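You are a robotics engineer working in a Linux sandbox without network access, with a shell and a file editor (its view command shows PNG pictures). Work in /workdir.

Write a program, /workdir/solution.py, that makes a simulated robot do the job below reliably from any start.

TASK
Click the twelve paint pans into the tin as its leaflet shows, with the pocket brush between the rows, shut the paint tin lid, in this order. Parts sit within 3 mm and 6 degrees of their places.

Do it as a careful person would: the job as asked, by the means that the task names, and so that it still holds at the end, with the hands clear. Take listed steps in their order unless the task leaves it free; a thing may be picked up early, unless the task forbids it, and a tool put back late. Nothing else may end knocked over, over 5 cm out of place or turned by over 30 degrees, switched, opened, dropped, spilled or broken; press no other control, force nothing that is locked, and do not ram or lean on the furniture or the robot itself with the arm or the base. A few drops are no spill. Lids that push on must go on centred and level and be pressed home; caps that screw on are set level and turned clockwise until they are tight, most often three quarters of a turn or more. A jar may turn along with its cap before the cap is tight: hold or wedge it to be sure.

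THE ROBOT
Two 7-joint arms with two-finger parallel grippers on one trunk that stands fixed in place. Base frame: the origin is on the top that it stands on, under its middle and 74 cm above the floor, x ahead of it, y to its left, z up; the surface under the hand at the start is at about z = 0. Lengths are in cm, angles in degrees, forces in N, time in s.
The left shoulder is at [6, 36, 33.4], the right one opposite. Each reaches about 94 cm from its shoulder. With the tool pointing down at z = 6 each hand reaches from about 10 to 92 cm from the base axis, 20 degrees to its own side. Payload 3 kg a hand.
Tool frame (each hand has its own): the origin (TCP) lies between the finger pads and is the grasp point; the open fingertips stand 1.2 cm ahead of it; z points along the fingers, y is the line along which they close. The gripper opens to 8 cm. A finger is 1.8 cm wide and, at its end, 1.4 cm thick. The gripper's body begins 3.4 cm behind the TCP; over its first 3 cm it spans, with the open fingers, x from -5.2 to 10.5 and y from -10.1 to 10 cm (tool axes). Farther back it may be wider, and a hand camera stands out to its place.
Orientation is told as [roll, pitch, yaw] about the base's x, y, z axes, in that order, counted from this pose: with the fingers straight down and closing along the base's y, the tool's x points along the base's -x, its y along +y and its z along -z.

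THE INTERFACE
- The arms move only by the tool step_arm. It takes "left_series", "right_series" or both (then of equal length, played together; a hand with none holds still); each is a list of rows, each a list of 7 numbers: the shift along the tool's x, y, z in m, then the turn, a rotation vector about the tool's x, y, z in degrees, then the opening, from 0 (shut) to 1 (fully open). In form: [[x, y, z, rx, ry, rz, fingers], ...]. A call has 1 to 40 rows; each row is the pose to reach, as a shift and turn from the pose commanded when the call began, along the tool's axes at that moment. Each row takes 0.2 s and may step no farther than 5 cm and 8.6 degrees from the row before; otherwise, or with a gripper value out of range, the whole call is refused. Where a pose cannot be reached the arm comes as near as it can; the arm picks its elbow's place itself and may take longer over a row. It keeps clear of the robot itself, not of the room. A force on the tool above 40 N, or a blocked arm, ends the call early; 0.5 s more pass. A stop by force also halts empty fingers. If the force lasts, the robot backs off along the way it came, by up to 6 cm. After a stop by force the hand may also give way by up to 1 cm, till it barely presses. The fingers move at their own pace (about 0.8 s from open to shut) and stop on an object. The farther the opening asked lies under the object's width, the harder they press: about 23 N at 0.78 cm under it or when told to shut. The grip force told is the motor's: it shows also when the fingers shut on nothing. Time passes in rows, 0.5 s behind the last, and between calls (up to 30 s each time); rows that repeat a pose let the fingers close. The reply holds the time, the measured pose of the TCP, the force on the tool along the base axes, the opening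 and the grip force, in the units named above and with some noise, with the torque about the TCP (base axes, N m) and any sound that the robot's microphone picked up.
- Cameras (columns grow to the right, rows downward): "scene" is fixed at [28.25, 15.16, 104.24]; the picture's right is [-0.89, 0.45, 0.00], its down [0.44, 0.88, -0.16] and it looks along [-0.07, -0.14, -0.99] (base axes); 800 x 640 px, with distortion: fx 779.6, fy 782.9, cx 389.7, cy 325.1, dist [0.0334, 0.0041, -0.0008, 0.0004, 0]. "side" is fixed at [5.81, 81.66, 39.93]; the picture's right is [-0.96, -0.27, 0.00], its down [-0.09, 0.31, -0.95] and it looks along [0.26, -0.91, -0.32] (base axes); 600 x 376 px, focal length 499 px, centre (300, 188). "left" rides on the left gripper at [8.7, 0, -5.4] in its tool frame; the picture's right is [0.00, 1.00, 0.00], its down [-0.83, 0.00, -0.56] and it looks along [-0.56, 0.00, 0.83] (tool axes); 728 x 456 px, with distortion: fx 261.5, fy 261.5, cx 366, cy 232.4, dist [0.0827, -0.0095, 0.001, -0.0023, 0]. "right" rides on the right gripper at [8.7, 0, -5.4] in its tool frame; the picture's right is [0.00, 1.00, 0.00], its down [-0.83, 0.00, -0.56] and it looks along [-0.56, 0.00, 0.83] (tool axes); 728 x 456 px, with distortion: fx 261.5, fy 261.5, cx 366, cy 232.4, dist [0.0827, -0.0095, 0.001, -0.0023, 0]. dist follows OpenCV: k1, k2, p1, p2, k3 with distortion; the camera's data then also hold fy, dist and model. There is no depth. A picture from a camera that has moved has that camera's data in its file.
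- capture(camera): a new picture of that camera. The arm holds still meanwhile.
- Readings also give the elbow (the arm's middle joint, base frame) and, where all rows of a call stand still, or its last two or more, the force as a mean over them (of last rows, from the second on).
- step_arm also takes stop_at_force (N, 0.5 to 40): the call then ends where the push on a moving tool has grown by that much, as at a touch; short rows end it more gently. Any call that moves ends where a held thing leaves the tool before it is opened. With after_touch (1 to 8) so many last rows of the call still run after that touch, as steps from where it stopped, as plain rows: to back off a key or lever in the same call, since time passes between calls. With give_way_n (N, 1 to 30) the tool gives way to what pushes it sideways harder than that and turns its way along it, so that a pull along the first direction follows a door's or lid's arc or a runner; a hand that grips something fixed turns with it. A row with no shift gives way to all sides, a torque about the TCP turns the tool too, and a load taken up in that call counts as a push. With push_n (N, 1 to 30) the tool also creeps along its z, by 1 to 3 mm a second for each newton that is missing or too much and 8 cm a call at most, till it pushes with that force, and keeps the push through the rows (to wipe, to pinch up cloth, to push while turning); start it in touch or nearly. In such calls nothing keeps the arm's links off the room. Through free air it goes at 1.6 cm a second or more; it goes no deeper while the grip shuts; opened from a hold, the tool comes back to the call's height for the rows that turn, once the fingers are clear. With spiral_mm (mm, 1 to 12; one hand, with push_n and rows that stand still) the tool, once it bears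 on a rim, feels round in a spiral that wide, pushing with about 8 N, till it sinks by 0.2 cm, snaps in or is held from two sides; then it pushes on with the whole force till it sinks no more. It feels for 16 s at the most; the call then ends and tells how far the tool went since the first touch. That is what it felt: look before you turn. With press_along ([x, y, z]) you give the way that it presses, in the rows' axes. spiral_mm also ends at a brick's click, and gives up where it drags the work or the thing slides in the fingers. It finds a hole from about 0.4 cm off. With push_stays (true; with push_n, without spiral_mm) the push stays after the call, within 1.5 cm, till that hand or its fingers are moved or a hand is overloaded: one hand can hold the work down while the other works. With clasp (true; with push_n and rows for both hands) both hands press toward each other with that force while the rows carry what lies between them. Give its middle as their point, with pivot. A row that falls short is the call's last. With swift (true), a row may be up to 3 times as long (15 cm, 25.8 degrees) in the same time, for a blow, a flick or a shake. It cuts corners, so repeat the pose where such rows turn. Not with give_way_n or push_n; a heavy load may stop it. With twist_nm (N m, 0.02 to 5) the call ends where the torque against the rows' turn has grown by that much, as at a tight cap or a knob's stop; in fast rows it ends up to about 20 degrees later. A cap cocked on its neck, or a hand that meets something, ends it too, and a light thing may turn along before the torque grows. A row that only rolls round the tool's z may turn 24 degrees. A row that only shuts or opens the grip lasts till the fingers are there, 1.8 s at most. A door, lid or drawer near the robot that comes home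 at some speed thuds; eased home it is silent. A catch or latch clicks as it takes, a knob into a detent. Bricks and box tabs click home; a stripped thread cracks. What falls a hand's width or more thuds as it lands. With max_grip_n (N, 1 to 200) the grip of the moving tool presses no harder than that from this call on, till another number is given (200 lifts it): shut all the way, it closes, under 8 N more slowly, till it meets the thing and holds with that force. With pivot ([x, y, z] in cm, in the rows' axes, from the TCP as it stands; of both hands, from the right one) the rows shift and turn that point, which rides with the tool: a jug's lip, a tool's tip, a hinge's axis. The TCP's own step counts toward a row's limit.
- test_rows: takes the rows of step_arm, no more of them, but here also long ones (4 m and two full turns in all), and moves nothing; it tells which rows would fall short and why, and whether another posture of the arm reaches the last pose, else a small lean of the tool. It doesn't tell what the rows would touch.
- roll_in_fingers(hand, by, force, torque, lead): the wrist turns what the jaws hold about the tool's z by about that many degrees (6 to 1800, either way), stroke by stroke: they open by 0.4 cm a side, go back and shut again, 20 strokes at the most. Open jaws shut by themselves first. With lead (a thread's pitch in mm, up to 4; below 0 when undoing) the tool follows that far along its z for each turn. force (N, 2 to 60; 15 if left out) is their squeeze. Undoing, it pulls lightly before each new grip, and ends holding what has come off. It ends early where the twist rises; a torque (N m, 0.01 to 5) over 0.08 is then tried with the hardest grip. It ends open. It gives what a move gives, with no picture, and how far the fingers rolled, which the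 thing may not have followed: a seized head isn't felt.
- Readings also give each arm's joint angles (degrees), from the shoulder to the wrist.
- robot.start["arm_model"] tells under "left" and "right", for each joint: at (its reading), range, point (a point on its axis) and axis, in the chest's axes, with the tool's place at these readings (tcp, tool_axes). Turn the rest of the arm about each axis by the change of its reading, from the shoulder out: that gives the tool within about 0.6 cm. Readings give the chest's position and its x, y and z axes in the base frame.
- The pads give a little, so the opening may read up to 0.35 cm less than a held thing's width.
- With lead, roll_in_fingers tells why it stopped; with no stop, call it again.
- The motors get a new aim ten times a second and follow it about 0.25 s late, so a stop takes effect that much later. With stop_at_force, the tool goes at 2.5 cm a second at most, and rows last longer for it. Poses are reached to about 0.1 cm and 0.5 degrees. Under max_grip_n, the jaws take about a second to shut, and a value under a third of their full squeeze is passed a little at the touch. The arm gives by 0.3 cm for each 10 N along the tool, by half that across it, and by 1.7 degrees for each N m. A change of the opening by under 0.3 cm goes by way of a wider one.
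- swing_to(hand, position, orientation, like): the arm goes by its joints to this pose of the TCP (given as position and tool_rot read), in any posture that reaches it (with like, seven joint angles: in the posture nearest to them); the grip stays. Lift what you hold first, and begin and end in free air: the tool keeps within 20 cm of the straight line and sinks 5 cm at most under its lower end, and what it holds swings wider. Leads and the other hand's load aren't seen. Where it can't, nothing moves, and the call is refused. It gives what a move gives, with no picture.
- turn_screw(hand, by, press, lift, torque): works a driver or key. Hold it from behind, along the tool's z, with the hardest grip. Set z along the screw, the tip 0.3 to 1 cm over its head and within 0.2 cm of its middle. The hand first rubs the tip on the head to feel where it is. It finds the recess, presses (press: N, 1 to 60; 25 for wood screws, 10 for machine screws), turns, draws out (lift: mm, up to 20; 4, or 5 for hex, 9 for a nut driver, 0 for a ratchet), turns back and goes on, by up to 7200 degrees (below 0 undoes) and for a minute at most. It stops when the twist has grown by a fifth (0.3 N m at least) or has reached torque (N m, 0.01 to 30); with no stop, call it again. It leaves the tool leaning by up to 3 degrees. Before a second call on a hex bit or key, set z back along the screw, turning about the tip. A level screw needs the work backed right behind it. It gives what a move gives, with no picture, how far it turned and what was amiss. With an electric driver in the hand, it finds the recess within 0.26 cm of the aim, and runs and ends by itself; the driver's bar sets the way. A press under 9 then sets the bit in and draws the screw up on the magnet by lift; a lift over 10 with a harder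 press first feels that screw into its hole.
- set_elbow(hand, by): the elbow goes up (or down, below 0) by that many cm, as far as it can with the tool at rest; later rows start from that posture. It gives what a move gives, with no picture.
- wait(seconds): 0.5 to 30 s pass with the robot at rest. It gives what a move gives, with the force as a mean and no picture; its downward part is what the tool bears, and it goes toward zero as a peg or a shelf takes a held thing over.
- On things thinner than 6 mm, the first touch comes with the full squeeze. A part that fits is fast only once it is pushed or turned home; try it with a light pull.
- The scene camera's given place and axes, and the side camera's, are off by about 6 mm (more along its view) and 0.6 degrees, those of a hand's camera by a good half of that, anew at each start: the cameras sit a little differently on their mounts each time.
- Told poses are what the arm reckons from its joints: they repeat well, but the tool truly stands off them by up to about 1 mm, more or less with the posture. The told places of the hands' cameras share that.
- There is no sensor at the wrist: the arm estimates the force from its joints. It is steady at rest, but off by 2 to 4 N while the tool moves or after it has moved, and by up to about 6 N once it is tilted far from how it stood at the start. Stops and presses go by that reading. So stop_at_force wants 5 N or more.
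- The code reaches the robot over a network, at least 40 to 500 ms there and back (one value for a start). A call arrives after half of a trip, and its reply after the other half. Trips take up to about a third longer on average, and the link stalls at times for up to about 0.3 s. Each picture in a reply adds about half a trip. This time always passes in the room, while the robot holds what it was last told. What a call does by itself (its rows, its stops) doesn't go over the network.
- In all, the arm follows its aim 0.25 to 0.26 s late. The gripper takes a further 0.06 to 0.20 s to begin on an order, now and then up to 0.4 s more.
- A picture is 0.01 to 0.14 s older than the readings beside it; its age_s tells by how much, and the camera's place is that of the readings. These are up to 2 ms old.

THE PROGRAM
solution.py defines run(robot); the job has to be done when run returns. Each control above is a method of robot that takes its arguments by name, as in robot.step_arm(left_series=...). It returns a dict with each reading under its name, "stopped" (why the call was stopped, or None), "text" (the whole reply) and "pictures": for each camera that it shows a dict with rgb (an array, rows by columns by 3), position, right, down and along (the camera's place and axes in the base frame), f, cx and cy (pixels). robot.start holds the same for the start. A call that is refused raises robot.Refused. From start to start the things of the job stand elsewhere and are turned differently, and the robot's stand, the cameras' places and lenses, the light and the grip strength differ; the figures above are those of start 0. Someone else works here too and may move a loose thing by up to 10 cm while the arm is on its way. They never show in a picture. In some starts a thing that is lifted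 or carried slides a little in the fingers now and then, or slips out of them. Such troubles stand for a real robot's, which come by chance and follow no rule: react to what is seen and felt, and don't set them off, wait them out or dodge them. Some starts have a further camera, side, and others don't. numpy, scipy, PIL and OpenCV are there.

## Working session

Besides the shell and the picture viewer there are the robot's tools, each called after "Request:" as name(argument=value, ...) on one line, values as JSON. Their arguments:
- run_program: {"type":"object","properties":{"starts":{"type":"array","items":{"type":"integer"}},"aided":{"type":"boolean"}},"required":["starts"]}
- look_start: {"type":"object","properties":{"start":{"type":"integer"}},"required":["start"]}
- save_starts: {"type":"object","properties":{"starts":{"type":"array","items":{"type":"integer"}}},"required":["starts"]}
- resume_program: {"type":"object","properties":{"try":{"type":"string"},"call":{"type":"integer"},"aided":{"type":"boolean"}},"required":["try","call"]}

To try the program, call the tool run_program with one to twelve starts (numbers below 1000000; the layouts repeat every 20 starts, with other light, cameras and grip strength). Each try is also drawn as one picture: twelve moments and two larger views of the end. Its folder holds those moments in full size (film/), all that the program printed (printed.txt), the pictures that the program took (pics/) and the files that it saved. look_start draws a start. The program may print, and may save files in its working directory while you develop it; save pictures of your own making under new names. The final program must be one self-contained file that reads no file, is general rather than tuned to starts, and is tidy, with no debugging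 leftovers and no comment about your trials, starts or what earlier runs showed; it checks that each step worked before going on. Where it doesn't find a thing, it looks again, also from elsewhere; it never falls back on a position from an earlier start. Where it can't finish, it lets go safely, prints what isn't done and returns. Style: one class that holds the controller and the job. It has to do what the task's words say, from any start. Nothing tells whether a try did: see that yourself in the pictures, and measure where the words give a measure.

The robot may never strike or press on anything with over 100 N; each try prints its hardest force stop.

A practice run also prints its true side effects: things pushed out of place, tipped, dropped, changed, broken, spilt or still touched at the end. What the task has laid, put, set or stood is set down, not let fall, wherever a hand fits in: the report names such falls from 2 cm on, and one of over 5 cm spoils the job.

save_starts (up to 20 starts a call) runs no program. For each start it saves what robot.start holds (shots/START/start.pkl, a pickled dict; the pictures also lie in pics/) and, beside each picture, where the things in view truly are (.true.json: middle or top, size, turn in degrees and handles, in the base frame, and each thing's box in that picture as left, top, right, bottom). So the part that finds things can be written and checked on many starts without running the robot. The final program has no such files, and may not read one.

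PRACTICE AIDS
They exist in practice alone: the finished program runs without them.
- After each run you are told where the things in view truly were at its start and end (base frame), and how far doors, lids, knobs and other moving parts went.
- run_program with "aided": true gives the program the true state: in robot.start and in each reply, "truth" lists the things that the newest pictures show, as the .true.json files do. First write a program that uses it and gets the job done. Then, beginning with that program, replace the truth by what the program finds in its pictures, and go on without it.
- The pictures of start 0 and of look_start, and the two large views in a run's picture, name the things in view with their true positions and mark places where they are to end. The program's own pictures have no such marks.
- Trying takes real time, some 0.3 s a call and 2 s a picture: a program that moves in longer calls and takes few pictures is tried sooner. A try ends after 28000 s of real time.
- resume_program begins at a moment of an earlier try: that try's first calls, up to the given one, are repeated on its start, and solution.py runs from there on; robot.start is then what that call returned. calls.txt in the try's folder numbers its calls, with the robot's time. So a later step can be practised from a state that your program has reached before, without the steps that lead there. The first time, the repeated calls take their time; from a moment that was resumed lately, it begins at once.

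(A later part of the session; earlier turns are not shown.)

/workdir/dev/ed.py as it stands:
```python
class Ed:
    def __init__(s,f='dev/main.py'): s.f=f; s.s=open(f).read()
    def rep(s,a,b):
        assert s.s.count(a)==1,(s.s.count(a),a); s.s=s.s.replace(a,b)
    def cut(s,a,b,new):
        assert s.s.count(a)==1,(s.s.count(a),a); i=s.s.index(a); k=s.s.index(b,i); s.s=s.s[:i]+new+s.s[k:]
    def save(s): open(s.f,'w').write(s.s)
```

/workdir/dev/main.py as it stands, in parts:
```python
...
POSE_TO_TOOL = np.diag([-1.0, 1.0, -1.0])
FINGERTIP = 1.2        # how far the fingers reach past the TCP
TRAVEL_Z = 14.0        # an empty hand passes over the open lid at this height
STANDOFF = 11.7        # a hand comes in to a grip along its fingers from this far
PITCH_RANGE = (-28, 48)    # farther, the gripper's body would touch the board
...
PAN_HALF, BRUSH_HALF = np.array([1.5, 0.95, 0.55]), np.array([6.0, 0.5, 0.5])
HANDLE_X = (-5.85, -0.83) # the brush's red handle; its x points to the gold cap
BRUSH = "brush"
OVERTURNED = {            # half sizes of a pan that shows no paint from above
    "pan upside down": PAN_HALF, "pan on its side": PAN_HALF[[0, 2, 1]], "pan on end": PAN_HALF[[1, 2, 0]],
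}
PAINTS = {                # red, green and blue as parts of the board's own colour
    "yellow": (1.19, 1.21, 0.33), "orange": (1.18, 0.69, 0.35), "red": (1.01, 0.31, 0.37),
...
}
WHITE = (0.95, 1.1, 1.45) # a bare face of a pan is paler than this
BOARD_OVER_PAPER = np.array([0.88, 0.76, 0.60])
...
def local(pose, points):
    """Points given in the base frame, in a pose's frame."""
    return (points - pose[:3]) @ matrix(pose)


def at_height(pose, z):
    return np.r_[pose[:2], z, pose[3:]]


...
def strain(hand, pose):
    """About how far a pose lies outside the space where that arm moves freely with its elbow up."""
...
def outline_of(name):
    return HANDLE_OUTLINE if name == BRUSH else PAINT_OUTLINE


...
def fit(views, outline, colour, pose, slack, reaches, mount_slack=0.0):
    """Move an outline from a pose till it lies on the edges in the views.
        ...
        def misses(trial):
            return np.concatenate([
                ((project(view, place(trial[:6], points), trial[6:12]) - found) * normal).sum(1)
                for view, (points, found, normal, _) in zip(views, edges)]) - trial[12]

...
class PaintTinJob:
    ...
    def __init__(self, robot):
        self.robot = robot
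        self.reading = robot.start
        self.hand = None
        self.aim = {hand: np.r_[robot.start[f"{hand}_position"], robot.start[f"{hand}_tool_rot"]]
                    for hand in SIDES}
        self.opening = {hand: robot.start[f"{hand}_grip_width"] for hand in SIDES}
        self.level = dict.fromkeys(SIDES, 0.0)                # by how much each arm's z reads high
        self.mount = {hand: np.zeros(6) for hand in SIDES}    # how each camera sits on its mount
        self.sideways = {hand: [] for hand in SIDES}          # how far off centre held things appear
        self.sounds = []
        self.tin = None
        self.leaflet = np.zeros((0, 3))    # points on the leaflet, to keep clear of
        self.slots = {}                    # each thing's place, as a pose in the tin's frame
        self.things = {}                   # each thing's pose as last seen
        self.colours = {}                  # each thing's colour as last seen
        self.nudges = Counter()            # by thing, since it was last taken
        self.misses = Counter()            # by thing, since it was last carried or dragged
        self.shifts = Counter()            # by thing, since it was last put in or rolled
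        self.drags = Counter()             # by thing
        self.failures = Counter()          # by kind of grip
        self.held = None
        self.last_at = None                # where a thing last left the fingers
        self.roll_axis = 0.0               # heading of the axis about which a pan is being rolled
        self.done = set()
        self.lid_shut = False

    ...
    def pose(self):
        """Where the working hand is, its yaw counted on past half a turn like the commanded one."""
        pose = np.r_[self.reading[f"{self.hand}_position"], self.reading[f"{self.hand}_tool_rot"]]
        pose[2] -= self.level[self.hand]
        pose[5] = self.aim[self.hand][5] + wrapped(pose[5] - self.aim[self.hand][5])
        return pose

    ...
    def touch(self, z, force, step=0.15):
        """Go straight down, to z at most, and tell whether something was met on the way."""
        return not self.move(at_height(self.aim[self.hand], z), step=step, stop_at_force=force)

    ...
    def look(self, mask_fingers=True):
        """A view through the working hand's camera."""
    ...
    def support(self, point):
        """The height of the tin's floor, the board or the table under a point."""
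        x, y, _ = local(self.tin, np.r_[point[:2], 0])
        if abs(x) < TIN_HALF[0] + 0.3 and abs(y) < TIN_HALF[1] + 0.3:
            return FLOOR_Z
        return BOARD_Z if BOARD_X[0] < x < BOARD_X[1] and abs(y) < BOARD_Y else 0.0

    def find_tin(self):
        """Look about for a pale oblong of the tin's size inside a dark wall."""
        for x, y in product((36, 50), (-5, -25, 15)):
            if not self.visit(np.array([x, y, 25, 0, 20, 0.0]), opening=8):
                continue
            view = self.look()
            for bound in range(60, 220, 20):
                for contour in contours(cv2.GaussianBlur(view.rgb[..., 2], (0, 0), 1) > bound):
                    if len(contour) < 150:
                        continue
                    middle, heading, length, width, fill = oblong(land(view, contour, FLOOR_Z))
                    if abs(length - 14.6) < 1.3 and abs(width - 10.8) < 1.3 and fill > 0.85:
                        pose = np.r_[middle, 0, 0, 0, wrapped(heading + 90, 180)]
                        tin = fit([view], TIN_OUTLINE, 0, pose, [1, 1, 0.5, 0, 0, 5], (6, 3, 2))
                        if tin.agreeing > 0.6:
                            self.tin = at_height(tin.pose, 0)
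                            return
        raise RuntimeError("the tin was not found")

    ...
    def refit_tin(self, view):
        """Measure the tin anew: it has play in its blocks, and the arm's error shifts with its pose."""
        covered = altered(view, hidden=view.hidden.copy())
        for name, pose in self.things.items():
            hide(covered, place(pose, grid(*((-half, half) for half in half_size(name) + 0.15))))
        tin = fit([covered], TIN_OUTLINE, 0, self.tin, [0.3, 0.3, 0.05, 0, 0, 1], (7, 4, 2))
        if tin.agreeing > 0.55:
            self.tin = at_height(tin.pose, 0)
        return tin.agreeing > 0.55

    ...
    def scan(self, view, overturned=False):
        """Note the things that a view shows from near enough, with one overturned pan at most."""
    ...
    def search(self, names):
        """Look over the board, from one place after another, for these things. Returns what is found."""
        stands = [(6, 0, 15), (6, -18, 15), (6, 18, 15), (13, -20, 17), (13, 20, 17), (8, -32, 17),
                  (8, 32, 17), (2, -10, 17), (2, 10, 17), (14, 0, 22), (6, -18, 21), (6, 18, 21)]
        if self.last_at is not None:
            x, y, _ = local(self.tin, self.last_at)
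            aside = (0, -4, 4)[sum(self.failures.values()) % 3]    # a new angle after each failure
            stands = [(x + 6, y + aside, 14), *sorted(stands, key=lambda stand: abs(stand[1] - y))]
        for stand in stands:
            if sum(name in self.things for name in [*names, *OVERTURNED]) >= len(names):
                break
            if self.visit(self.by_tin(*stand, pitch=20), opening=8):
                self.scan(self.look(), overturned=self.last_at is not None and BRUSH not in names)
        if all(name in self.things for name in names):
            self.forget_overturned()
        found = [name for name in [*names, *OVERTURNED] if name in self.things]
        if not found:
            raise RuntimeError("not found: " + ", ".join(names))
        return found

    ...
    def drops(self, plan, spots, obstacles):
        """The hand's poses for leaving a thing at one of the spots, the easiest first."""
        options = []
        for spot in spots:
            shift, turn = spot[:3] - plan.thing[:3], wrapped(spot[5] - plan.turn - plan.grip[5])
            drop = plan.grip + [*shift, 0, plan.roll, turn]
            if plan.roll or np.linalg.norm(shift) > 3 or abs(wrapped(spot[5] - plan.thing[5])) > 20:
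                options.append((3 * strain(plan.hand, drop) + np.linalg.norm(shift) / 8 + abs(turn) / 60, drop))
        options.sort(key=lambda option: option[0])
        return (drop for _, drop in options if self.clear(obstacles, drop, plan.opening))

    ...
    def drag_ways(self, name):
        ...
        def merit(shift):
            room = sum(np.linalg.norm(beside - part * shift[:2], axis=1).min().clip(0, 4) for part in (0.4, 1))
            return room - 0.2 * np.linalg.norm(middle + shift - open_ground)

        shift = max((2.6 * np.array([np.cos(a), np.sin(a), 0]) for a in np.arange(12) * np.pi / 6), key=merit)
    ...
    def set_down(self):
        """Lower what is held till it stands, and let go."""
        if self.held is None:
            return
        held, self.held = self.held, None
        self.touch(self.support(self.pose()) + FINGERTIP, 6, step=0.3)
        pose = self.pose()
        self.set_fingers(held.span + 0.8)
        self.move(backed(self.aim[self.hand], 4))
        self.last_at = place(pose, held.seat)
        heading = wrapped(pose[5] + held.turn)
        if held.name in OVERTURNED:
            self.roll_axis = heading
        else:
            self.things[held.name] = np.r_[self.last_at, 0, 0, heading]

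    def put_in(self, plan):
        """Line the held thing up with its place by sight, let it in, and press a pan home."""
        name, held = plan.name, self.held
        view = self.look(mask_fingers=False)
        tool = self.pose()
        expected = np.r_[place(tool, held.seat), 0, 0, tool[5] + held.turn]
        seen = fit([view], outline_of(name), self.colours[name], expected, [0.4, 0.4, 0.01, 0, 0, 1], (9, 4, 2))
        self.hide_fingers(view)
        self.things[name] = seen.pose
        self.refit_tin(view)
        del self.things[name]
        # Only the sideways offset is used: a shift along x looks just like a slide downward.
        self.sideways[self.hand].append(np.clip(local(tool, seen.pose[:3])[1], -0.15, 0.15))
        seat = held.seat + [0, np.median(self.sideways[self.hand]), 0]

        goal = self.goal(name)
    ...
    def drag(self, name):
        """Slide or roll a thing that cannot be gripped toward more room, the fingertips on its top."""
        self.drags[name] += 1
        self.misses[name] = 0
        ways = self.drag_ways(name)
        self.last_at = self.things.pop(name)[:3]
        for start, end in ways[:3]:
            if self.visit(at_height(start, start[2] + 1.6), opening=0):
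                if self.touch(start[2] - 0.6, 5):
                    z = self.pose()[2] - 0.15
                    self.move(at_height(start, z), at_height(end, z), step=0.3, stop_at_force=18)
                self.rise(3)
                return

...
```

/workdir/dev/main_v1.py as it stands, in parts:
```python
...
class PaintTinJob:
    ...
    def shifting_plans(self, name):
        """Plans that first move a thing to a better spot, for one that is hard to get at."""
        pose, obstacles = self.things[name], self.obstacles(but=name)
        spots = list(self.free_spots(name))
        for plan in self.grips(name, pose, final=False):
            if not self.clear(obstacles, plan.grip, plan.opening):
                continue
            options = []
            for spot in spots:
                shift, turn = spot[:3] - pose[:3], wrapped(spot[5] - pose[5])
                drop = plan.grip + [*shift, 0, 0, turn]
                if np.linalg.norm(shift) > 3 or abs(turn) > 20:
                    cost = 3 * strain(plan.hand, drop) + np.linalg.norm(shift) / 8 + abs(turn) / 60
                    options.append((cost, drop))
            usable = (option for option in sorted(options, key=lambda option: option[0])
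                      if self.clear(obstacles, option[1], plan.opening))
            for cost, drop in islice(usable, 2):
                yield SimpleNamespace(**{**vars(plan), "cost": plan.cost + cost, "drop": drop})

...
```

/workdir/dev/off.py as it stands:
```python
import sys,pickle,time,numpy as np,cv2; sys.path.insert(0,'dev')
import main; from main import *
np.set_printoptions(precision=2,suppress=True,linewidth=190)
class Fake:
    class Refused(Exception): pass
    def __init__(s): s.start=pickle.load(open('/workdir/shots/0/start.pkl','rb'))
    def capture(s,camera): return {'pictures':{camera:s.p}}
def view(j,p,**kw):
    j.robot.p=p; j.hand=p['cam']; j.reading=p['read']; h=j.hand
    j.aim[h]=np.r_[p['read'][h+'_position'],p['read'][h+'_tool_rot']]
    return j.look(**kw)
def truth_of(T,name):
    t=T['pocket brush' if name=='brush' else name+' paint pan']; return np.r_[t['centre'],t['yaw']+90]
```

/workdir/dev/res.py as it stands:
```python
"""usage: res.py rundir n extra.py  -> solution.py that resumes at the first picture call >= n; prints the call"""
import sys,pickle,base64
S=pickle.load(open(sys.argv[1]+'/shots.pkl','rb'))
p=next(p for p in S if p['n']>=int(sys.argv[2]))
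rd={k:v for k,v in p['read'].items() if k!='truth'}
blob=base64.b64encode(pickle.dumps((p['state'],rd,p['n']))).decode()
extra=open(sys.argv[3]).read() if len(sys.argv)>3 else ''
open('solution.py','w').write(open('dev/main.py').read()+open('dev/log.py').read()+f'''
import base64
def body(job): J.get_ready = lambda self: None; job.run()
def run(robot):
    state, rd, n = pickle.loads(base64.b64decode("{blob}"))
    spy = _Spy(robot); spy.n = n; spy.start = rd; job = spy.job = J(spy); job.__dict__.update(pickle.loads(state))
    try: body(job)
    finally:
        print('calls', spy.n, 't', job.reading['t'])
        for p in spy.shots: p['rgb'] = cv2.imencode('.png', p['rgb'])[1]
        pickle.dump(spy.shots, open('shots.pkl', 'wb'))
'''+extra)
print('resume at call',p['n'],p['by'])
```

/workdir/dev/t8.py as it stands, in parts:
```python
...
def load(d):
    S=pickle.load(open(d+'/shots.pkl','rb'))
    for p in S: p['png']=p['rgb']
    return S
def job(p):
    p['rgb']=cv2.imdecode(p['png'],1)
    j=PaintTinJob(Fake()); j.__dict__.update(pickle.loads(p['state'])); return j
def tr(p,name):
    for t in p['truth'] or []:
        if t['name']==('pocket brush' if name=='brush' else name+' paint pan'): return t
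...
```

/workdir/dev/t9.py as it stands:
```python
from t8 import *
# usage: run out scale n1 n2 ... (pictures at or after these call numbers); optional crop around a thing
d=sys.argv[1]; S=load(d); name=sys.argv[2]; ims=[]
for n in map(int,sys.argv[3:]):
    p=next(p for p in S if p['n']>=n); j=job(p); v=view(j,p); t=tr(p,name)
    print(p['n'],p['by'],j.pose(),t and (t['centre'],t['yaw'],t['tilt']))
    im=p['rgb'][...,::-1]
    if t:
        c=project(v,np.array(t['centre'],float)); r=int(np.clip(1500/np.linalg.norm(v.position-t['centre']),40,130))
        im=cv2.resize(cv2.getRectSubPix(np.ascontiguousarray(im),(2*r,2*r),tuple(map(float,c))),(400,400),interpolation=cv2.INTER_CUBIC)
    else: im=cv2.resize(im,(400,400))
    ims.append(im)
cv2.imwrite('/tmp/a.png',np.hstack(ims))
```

View /tmp/a.png

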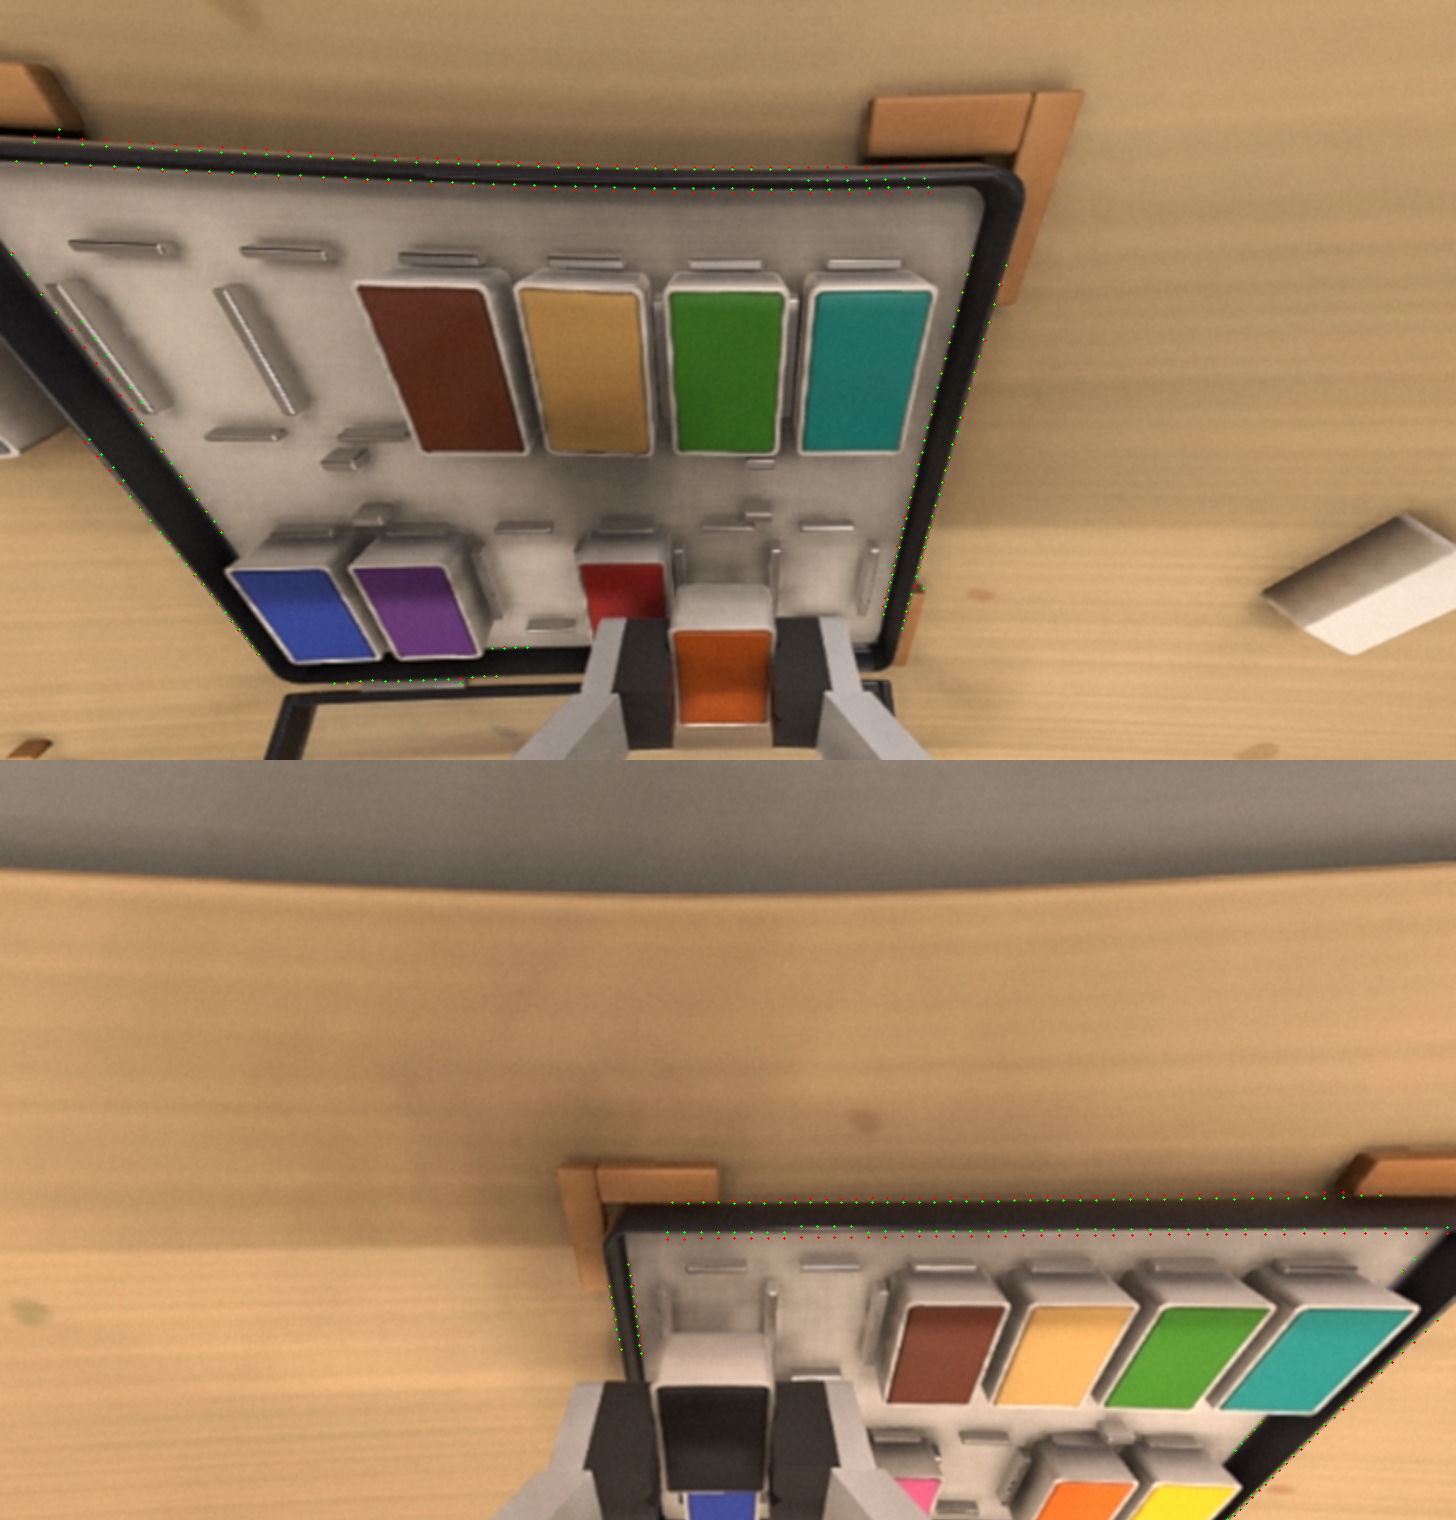

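```bash
cd /workdir/dev && cp main.py main_v5.py && python - <<'E'
from ed import Ed
e=Ed('main.py')
e.rep("[0.3, 0.3, 0.05, 0, 0, 1], (7, 4, 2))","[0.3, 0.3, 0.05, 0, 0, 1], (14, 7, 4, 2))")
e.rep("""                self.scan(self.look(), overturned=self.last_at is not None and BRUSH not in names)
""","""                view = self.look()
                if abs(stand[1]) < 12:
                    self.refit_tin(view)
                self.scan(view, overturned=self.last_at is not None and BRUSH not in names)
""")
e.rep("""        self.drags[name] += 1
        self.misses[name] = 0
""","""        self.drags[name] += 1
        self.misses[name] = self.nudges[name] = 0
""")
e.rep("# by thing, since it was last taken","# by thing, since it was last taken or dragged")
e.rep("""            self.tin = at_height(tin.pose, 0)
        return tin.agreeing > 0.55
""","""            self.tin = at_height(tin.pose, 0)
""")
e.save()
E
grep -n "refit_tin" main.py; cat > t24.py <<'E'
from t8 import *
np.set_printoptions(precision=2,suppress=True,linewidth=220)
for d in sys.argv[1:]:
    S=load(d); out=[]; T={}
    for i,p in enumerate(S):
        T.update({t['name']:t for t in p['truth'] or []})
        if p['by'] not in (['search'],['inspect']): continue
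        j=job(p); v=view(j,p)
        if abs(local(j.tin,j.pose()[:3])[1])>12: continue
        t=np.r_[T['paint tin']['centre'][:2],0]; old=j.tin.copy(); j.refit_tin(v)
        out.append('%s%s'%(j.hand[0],(j.tin[:3]-t)[:2]) if (old!=j.tin).any() else '-')
    print(d[-11:],' '.join(out))
E
python t24.py ../runs/036_* ../runs/037_*; cd ..; python dev/res.py runs/037_start62 369
```

```text
616:    def refit_tin(self, view):
822:                    self.refit_tin(view)
838:                self.refit_tin(view)
1118:        self.refit_tin(view)
036_start43 l[ 0.   -0.09] l[-0.03 -0.07] r[ 0.   -0.02] l[-0.02 -0.1 ] l[-0.03 -0.08]
036_start45 l[ 0.09 -0.14] l[ 0.07 -0.1 ] l[ 0.08 -0.15] l[ 0.07 -0.11]
036_start49 l[0.12 0.02] l[0.14 0.01] l[0.12 0.02] l[0.11 0.02] l[0.11 0.01]
036_start53 l[0.08 0.06] l[0.06 0.06] l[0.07 0.05] l[0.08 0.07] l[0.09 0.06] l[0.06 0.06]
036_start56 l[-0.04  0.04] l[-0.08  0.02] l[-0.09  0.04] l[-0.1   0.02] l[-0.07  0.04]
036_start58 l[-0.01  0.07] r[-0.   -0.07] r[ 0.01 -0.08] r[ 0.01 -0.06]
037_start62 l[-0.12  0.01] l[-0.11  0.01] l[-0.1   0.01] l[-0.06  0.01] l[-0.06 -0.02] l[-0.07  0.  ] l[-0.05  0.06] l[-0.07  0.02] l[-0.08  0.03] l[-0.04  0.01] l[-0.08  0.01] l[-0.06  0.04] l[-0.05  0.01] l[-0.05  0.02] l[-0.12  0.09] l[-0.1  0.1] l[-0.06  0.08] l[-0.07  0.07] l[-0.11  0.07] l[-0.08  0.04] l[-0.05  0.08] r[ 0.06 -0.09] r[ 0.07 -0.05] r[ 0.04 -0.06] r[ 0.06 -0.07] r[ 0.07 -0.06] r[ 0.04 -0.05] r[ 0.05 -0.05] r[ 0.04 -0.04] l[-0.11  0.09] l[-0.12  0.03]
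037_start64 l[0.13 0.08] l[0.09 0.09] l[0.12 0.08] l[0.13 0.02] l[0.11 0.07] l[0.09 0.07] l[0.12 0.08] l[0.14 0.04] l[0.14 0.07] l[0.14 0.08] l[0.14 0.03] l[0.11 0.05] l[0.08 0.03] l[0.12 0.06] l[0.15 0.01] l[0.09 0.1 ] l[0.07 0.07] l[0.11 0.06] l[0.12 0.05] l[0.09 0.05] l[0.12 0.08] l[0.17 0.09] l[0.12 0.08] l[0.1  0.04] l[0.1  0.04] l[0.13 0.08] l[0.14 0.06] l[0.12 0.07] l[0.1  0.05] r[0.06 0.01] r[0.05 0.  ] r[0.04 0.  ]
037_start67 l[ 0.06 -0.04] l[ 0.09 -0.05] l[ 0.1  -0.06] l[ 0.09 -0.03] l[ 0.09 -0.04] l[ 0.1  -0.03] l[ 0.12 -0.04] l[ 0.09 -0.06] l[ 0.1  -0.05] l[ 0.1  -0.05] l[ 0.14 -0.07] l[ 0.09 -0.02] l[ 0.09 -0.04]
037_start69 l[ 0.07 -0.07] r[ 0.08 -0.04] r[ 0.08 -0.01] r[ 0.06 -0.03] r[ 0.04 -0.03] r[ 0.04 -0.06] r[ 0.06 -0.03] r[ 0.03 -0.06] r[ 0.03 -0.06] r[ 0.03 -0.  ] r[ 0.06 -0.03] r[ 0.05 -0.01] r[ 0.06 -0.04] r[0.06 0.01] r[ 0.09 -0.04] r[ 0.08 -0.04] r[ 0.09 -0.03] l[ 0.06 -0.05] l[ 0.03 -0.07] l[ 0.04 -0.06] l[ 0.05 -0.07] l[ 0.04 -0.09] l[ 0.09 -0.07] l[ 0.11 -0.07] l[ 0.1  -0.08] l[ 0.08 -0.08]
resume at call 371 ['search']
```

Request:
resume_program(try="037_start62", call=371, aided=true)

```text
start 62: the program ran to its end; ended at 717 s after 207 calls; force stops 1, the hardest at 40 N; side effects: none; picture: runs/038_start62/film.png
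truly, at the start (base frame, cm): pocket brush middle [42.0, -25.1, 1.3], turned -22.0 degrees; yellow paint pan middle [34.8, -16.7, 1.4], turned -179.0 degrees; orange paint pan middle [25.0, 16.0, 1.4], turned -92.0 degrees; red paint pan middle [25.2, -27.8, 1.4], turned 87.0 degrees; pink paint pan middle [33.0, 22.0, 1.4], turned -83.0 degrees; purple paint pan middle [25.7, 8.2, 1.4], turned -154.0 degrees; blue paint pan middle [33.0, -23.0, 1.4], turned -88.0 degrees; teal paint pan middle [33.0, 16.0, 1.4], turned -89.0 degrees; green paint pan middle [25.0, -17.0, 1.4], turned -97.0 degrees; beige paint pan middle [33.0, 10.0, 1.4], turned -95.0 degrees; brown paint pan middle [33.0, -29.0, 1.4], turned -82.0 degrees; grey paint pan middle [25.0, -23.0, 1.4], turned -91.0 degrees; black paint pan middle [25.7, 20.8, 1.4], turned -56.0 degrees; paint tin lid middle [40.3, -3.5, 6.3], turned to 125.0 degrees (shut 0.0, open 125.0); paint tin leaflet middle [62.5, -1.1, 13.3], turned -93.0 degrees; paint tin drawing board middle [35.0, -3.5, 0.7], turned -90.0 degrees
truly, at the end (base frame, cm): pocket brush middle [30.5, -3.4, 1.7], turned -90.0 degrees; yellow paint pan middle [33.4, 2.1, 1.8], turned -90.0 degrees; orange paint pan middle [33.4, -0.1, 1.8], turned -90.0 degrees; red paint pan middle [33.4, -2.3, 1.8], turned 90.0 degrees; pink paint pan middle [33.4, -4.5, 1.8], turned -90.0 degrees; purple paint pan middle [33.4, -6.8, 1.8], turned -90.0 degrees; blue paint pan middle [33.4, -9.0, 1.8], turned -90.0 degrees; teal paint pan middle [27.8, 2.1, 1.8], turned -90.0 degrees; green paint pan middle [27.8, -0.1, 1.8], turned -90.0 degrees; beige paint pan middle [27.8, -2.3, 1.8], turned -92.0 degrees; brown paint pan middle [27.8, -4.5,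 1.8], turned -90.0 degrees; grey paint pan middle [27.8, -6.8, 1.8], turned 90.0 degrees; black paint pan middle [27.8, -9.0, 1.8], turned -90.0 degrees; paint tin lid middle [30.5, -3.4, 2.6], turned to -0.0 degrees (shut 0.0, open 125.0); door lever middle [77.2, 71.1, 28.1], turned to -0.0 degrees (shut 0.0, open 40.0)
truly, parts that move: paint tin lid turns from 0 (shut) to 125 (open) degrees: 125 at the start, -0 to 125 on the way, -0 at the end; door lever turns from 0 (shut) to 40 (open) degrees: -0 at the start, -0 to -0 on the way, -0 at the end
#382 nudge orange 1 OK [ 33.3  -0.1   1.8 -90.    0. ]
#427 home_in failed grey [ 27.96 -12.82   1.34   0.     0.     5.76] [ 27.96 -12.82   1.34   0.     0.     5.76] [ 28.1 -13.2   1.4 -84.    0. ]
#432 drag grey [ 27.96 -12.82   1.34] [ 27.89 -13.84   5.68   0.     0.     0.3 ]
#466 plan pan upside down left shift cost 0.0 [  33.   15.    2.    0.  -28. -121.] -> [  33.   19.    3.    0.   48. -120.] ways 2 z 4.8
 #476 l [33.46, 18.74, 2.29] stopped in row 10 (left hand): the force on the tool passed its limit at 40 N (the readings are from after the stop); the commanded pose is now the me
#483 plan pan on its side left shift cost 0.0 [  34.   20.    3.    0.  -28. -121.] -> [  33.   19.    3.    0.   48. -120.] ways 2 z 4.8
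#528 take failed brush [ 41.73 -25.06   6.31   0.2    0.1  -21.5 ] 2.21
#560 nudge brush 1 OK [ 30.5  -3.4   1.7 -90.   81. ]
 #569 l [28.07, -3.41, 4.72] heard: click
brush [ 30.5  -3.4   1.7 -90.   82. ]
The tin is filled and shut.
calls 578 t 717.2
```

```bash
cd /workdir/dev && python - <<'E'
from t8 import *
S=load('../runs/038_start62')
for p in S:
    if 515<p['n']<550:
        j=job(p); t=tr(p,'brush'); print(p['n'],p['by'],p['cam'],p['read'][p['cam']+'_position'],t and (t['centre'],t['yaw'],t['tilt']), j.things.get('brush'))
E
sed -n 1,3p ../runs/038_start62/calls.txt; python t9.py ../runs/038_start62 brush 518 522 529 533
```

```text
520 ['inspect'] left [35.4, -3.34, 13.06] ([42.0, -25.1, 1.3], -22.0, 0) [ 42.02 -25.15   1.3    0.     0.   157.91]
523 ['home_in'] left [42.0, -25.15, 13.97] ([42.0, -25.1, 1.3], -22.0, 0) None
525 ['home_in'] left [42.02, -25.14, 6.43] ([42.0, -25.1, 1.3], -22.0, 0) [ 41.84 -25.06   1.3    0.     0.   158.34]
531 ['search'] left [39.24, 2.19, 14.12] ([42.0, -25.1, 1.3], -22.0, 0) None
534 ['search'] left [32.42, 6.53, 17.09] ([42.0, -25.1, 1.3], -22.0, 0) None
537 ['search'] left [36.33, -3.44, 15.04] ([42.0, -25.1, 1.3], -22.0, 0) None
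540 ['home_in'] left [40.29, -24.5, 14.13] ([42.0, -25.1, 1.3], -22.0, 0) None
542 ['home_in'] left [40.36, -24.44, 6.39] ([42.0, -25.1, 1.3], -22.0, 0) [ 41.81 -25.07   1.3    0.     0.   158.44]
547 ['put_in'] left [29.51, -3.42, 4.7] ([29.6, -5.1, 3.6], -90.0, 1) None
1 0.8 s step_arm
2 4.9 s step_arm
3 5.7 s set_elbow
520 ['inspect'] [35.4  -3.34 12.98  0.1  14.8   0.2 ] ([42.0, -25.1, 1.3], -22.0, 0)
523 ['home_in'] [ 42.   -25.15  13.89   0.2    0.   -22.1 ] ([42.0, -25.1, 1.3], -22.0, 0)
531 ['search'] [39.24  2.19 14.04  0.   20.   -0.5 ] ([42.0, -25.1, 1.3], -22.0, 0)
534 ['search'] [32.42  6.53 17.01  0.1  20.1   0.1 ] ([42.0, -25.1, 1.3], -22.0, 0)
```

View /tmp/a.png

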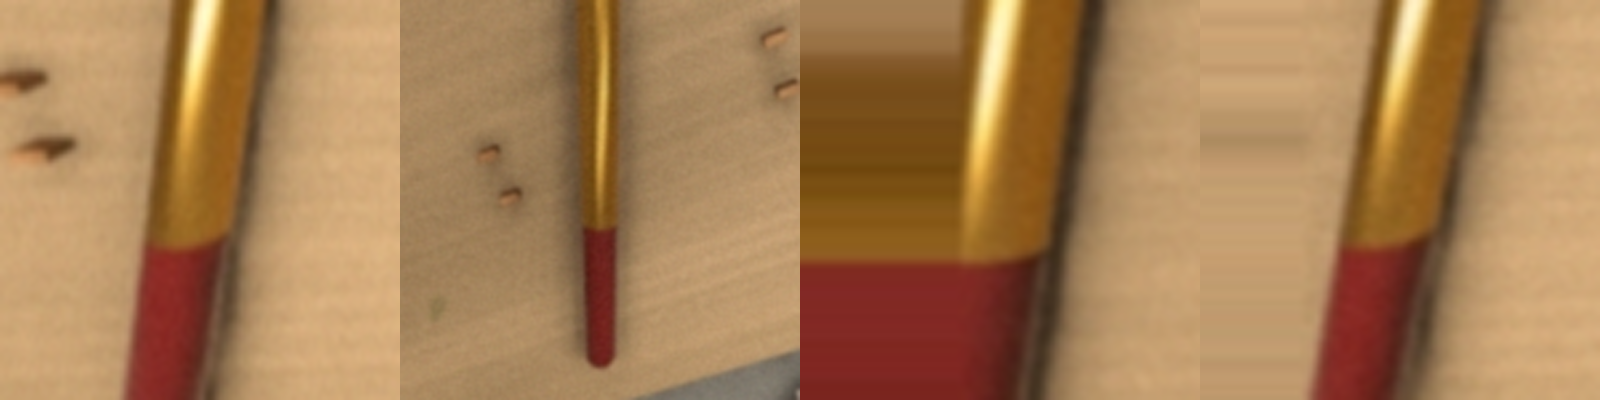

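```bash
cd /workdir/dev && sed -n 523,530p ../runs/038_start62/calls.txt; python - <<'E'
from ed import Ed
e=Ed('main.py')
e.rep("self.touch(self.support(self.pose()) + FINGERTIP, 6, step=0.3)","self.touch(self.support(self.pose()) + FINGERTIP, 6)")
e.save()
E
awk 'length>110{print FILENAME": "FNR": "length}' main.py; python - <<'E'
import ast,re,collections
src=open('main.py').read(); t=ast.parse(src)
words=collections.Counter(re.findall(r'[A-Za-z_]\w*',src))
for n in ast.walk(t):
    if isinstance(n,(ast.FunctionDef,ast.ClassDef)) and words[n.name]<2: print('unused def',n.name)
    if isinstance(n,ast.Name) and isinstance(n.ctx,ast.Store) and words[n.id]<2: print('unused',n.id,n.lineno)
    if isinstance(n,ast.Attribute) and words[n.attr]<2 and isinstance(n.ctx,ast.Store): print('unused attr',n.attr)
    if isinstance(n,ast.alias) and words[(n.asname or n.name)]<2: print('unused import',n.name)
for f in ast.walk(t):
    if isinstance(f,ast.FunctionDef):
        st={n.id for n in ast.walk(f) if isinstance(n,ast.Name) and isinstance(n.ctx,ast.Store)}|{a.arg for a in f.args.args}
        ld={n.id for n in ast.walk(f) if isinstance(n,ast.Name) and isinstance(n.ctx,ast.Load)}
        u=st-ld-{'_'}
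        if u: print(f.name,u)
E
```

```text
523 637.6 s capture
524 638.8 s step_arm
525 638.9 s capture
526 640.2 s step_arm
527 641.8 s step_arm
528 642.6 s step_arm
529 642.7 s test_rows
530 645.5 s step_arm
main.py: 962: 112
main.py: 1026: 111
main.py: 1115: 112
unused def __init__
```

```bash
cd /workdir/dev && python - <<'E'
from ed import Ed
e=Ed('main.py')
e.rep("""                options.append((3 * strain(plan.hand, drop) + np.linalg.norm(shift) / 8 + abs(turn) / 60, drop))
""","""                cost = 3 * strain(plan.hand, drop) + np.linalg.norm(shift) / 8 + abs(turn) / 60
                options.append((cost, drop))
""")
e.rep("""            room = sum(np.linalg.norm(beside - part * shift[:2], axis=1).min().clip(0, 4) for part in (0.4, 1))
""","""            room = sum(np.linalg.norm(beside - part * shift[:2], axis=1).min().clip(0, 4)
                       for part in (0.4, 1))
""")
e.rep("""        seen = fit([view], outline_of(name), self.colours[name], expected, [0.4, 0.4, 0.01, 0, 0, 1], (9, 4, 2))
""","""        slack = [0.4, 0.4, 0.01, 0, 0, 1]
        seen = fit([view], outline_of(name), self.colours[name], expected, slack, (9, 4, 2))
""")
e.rep("""HANDLE_X = (-5.85, -0.83) # the brush's red handle; its x points to the gold cap""","""HANDLE_X = (-5.85, -0.83)  # the brush's red handle; its x points to the gold cap""")
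e.rep("""OVERTURNED = {            # half""","""OVERTURNED = {             # half""")
e.rep("""PAINTS = {                # red""","""PAINTS = {                 # red""")
e.rep("""WHITE = (0.95, 1.1, 1.45) # a bare""","""WHITE = (0.95, 1.1, 1.45)  # a bare""")
e.rep("""FINGERTIP = 1.2        # how""","""FINGERTIP = 1.2            # how""")
e.rep("""TRAVEL_Z = 14.0        # an""","""TRAVEL_Z = 14.0            # an""")
e.rep("""STANDOFF = 11.7        # a""","""STANDOFF = 11.7            # a""")
e.save()
E
awk 'length>110' main.py; python -c "import ast;ast.parse(open('main.py').read())"; cp main.py ../solution.py; cp main.py main_v6.py
```

```text
(no output)
```

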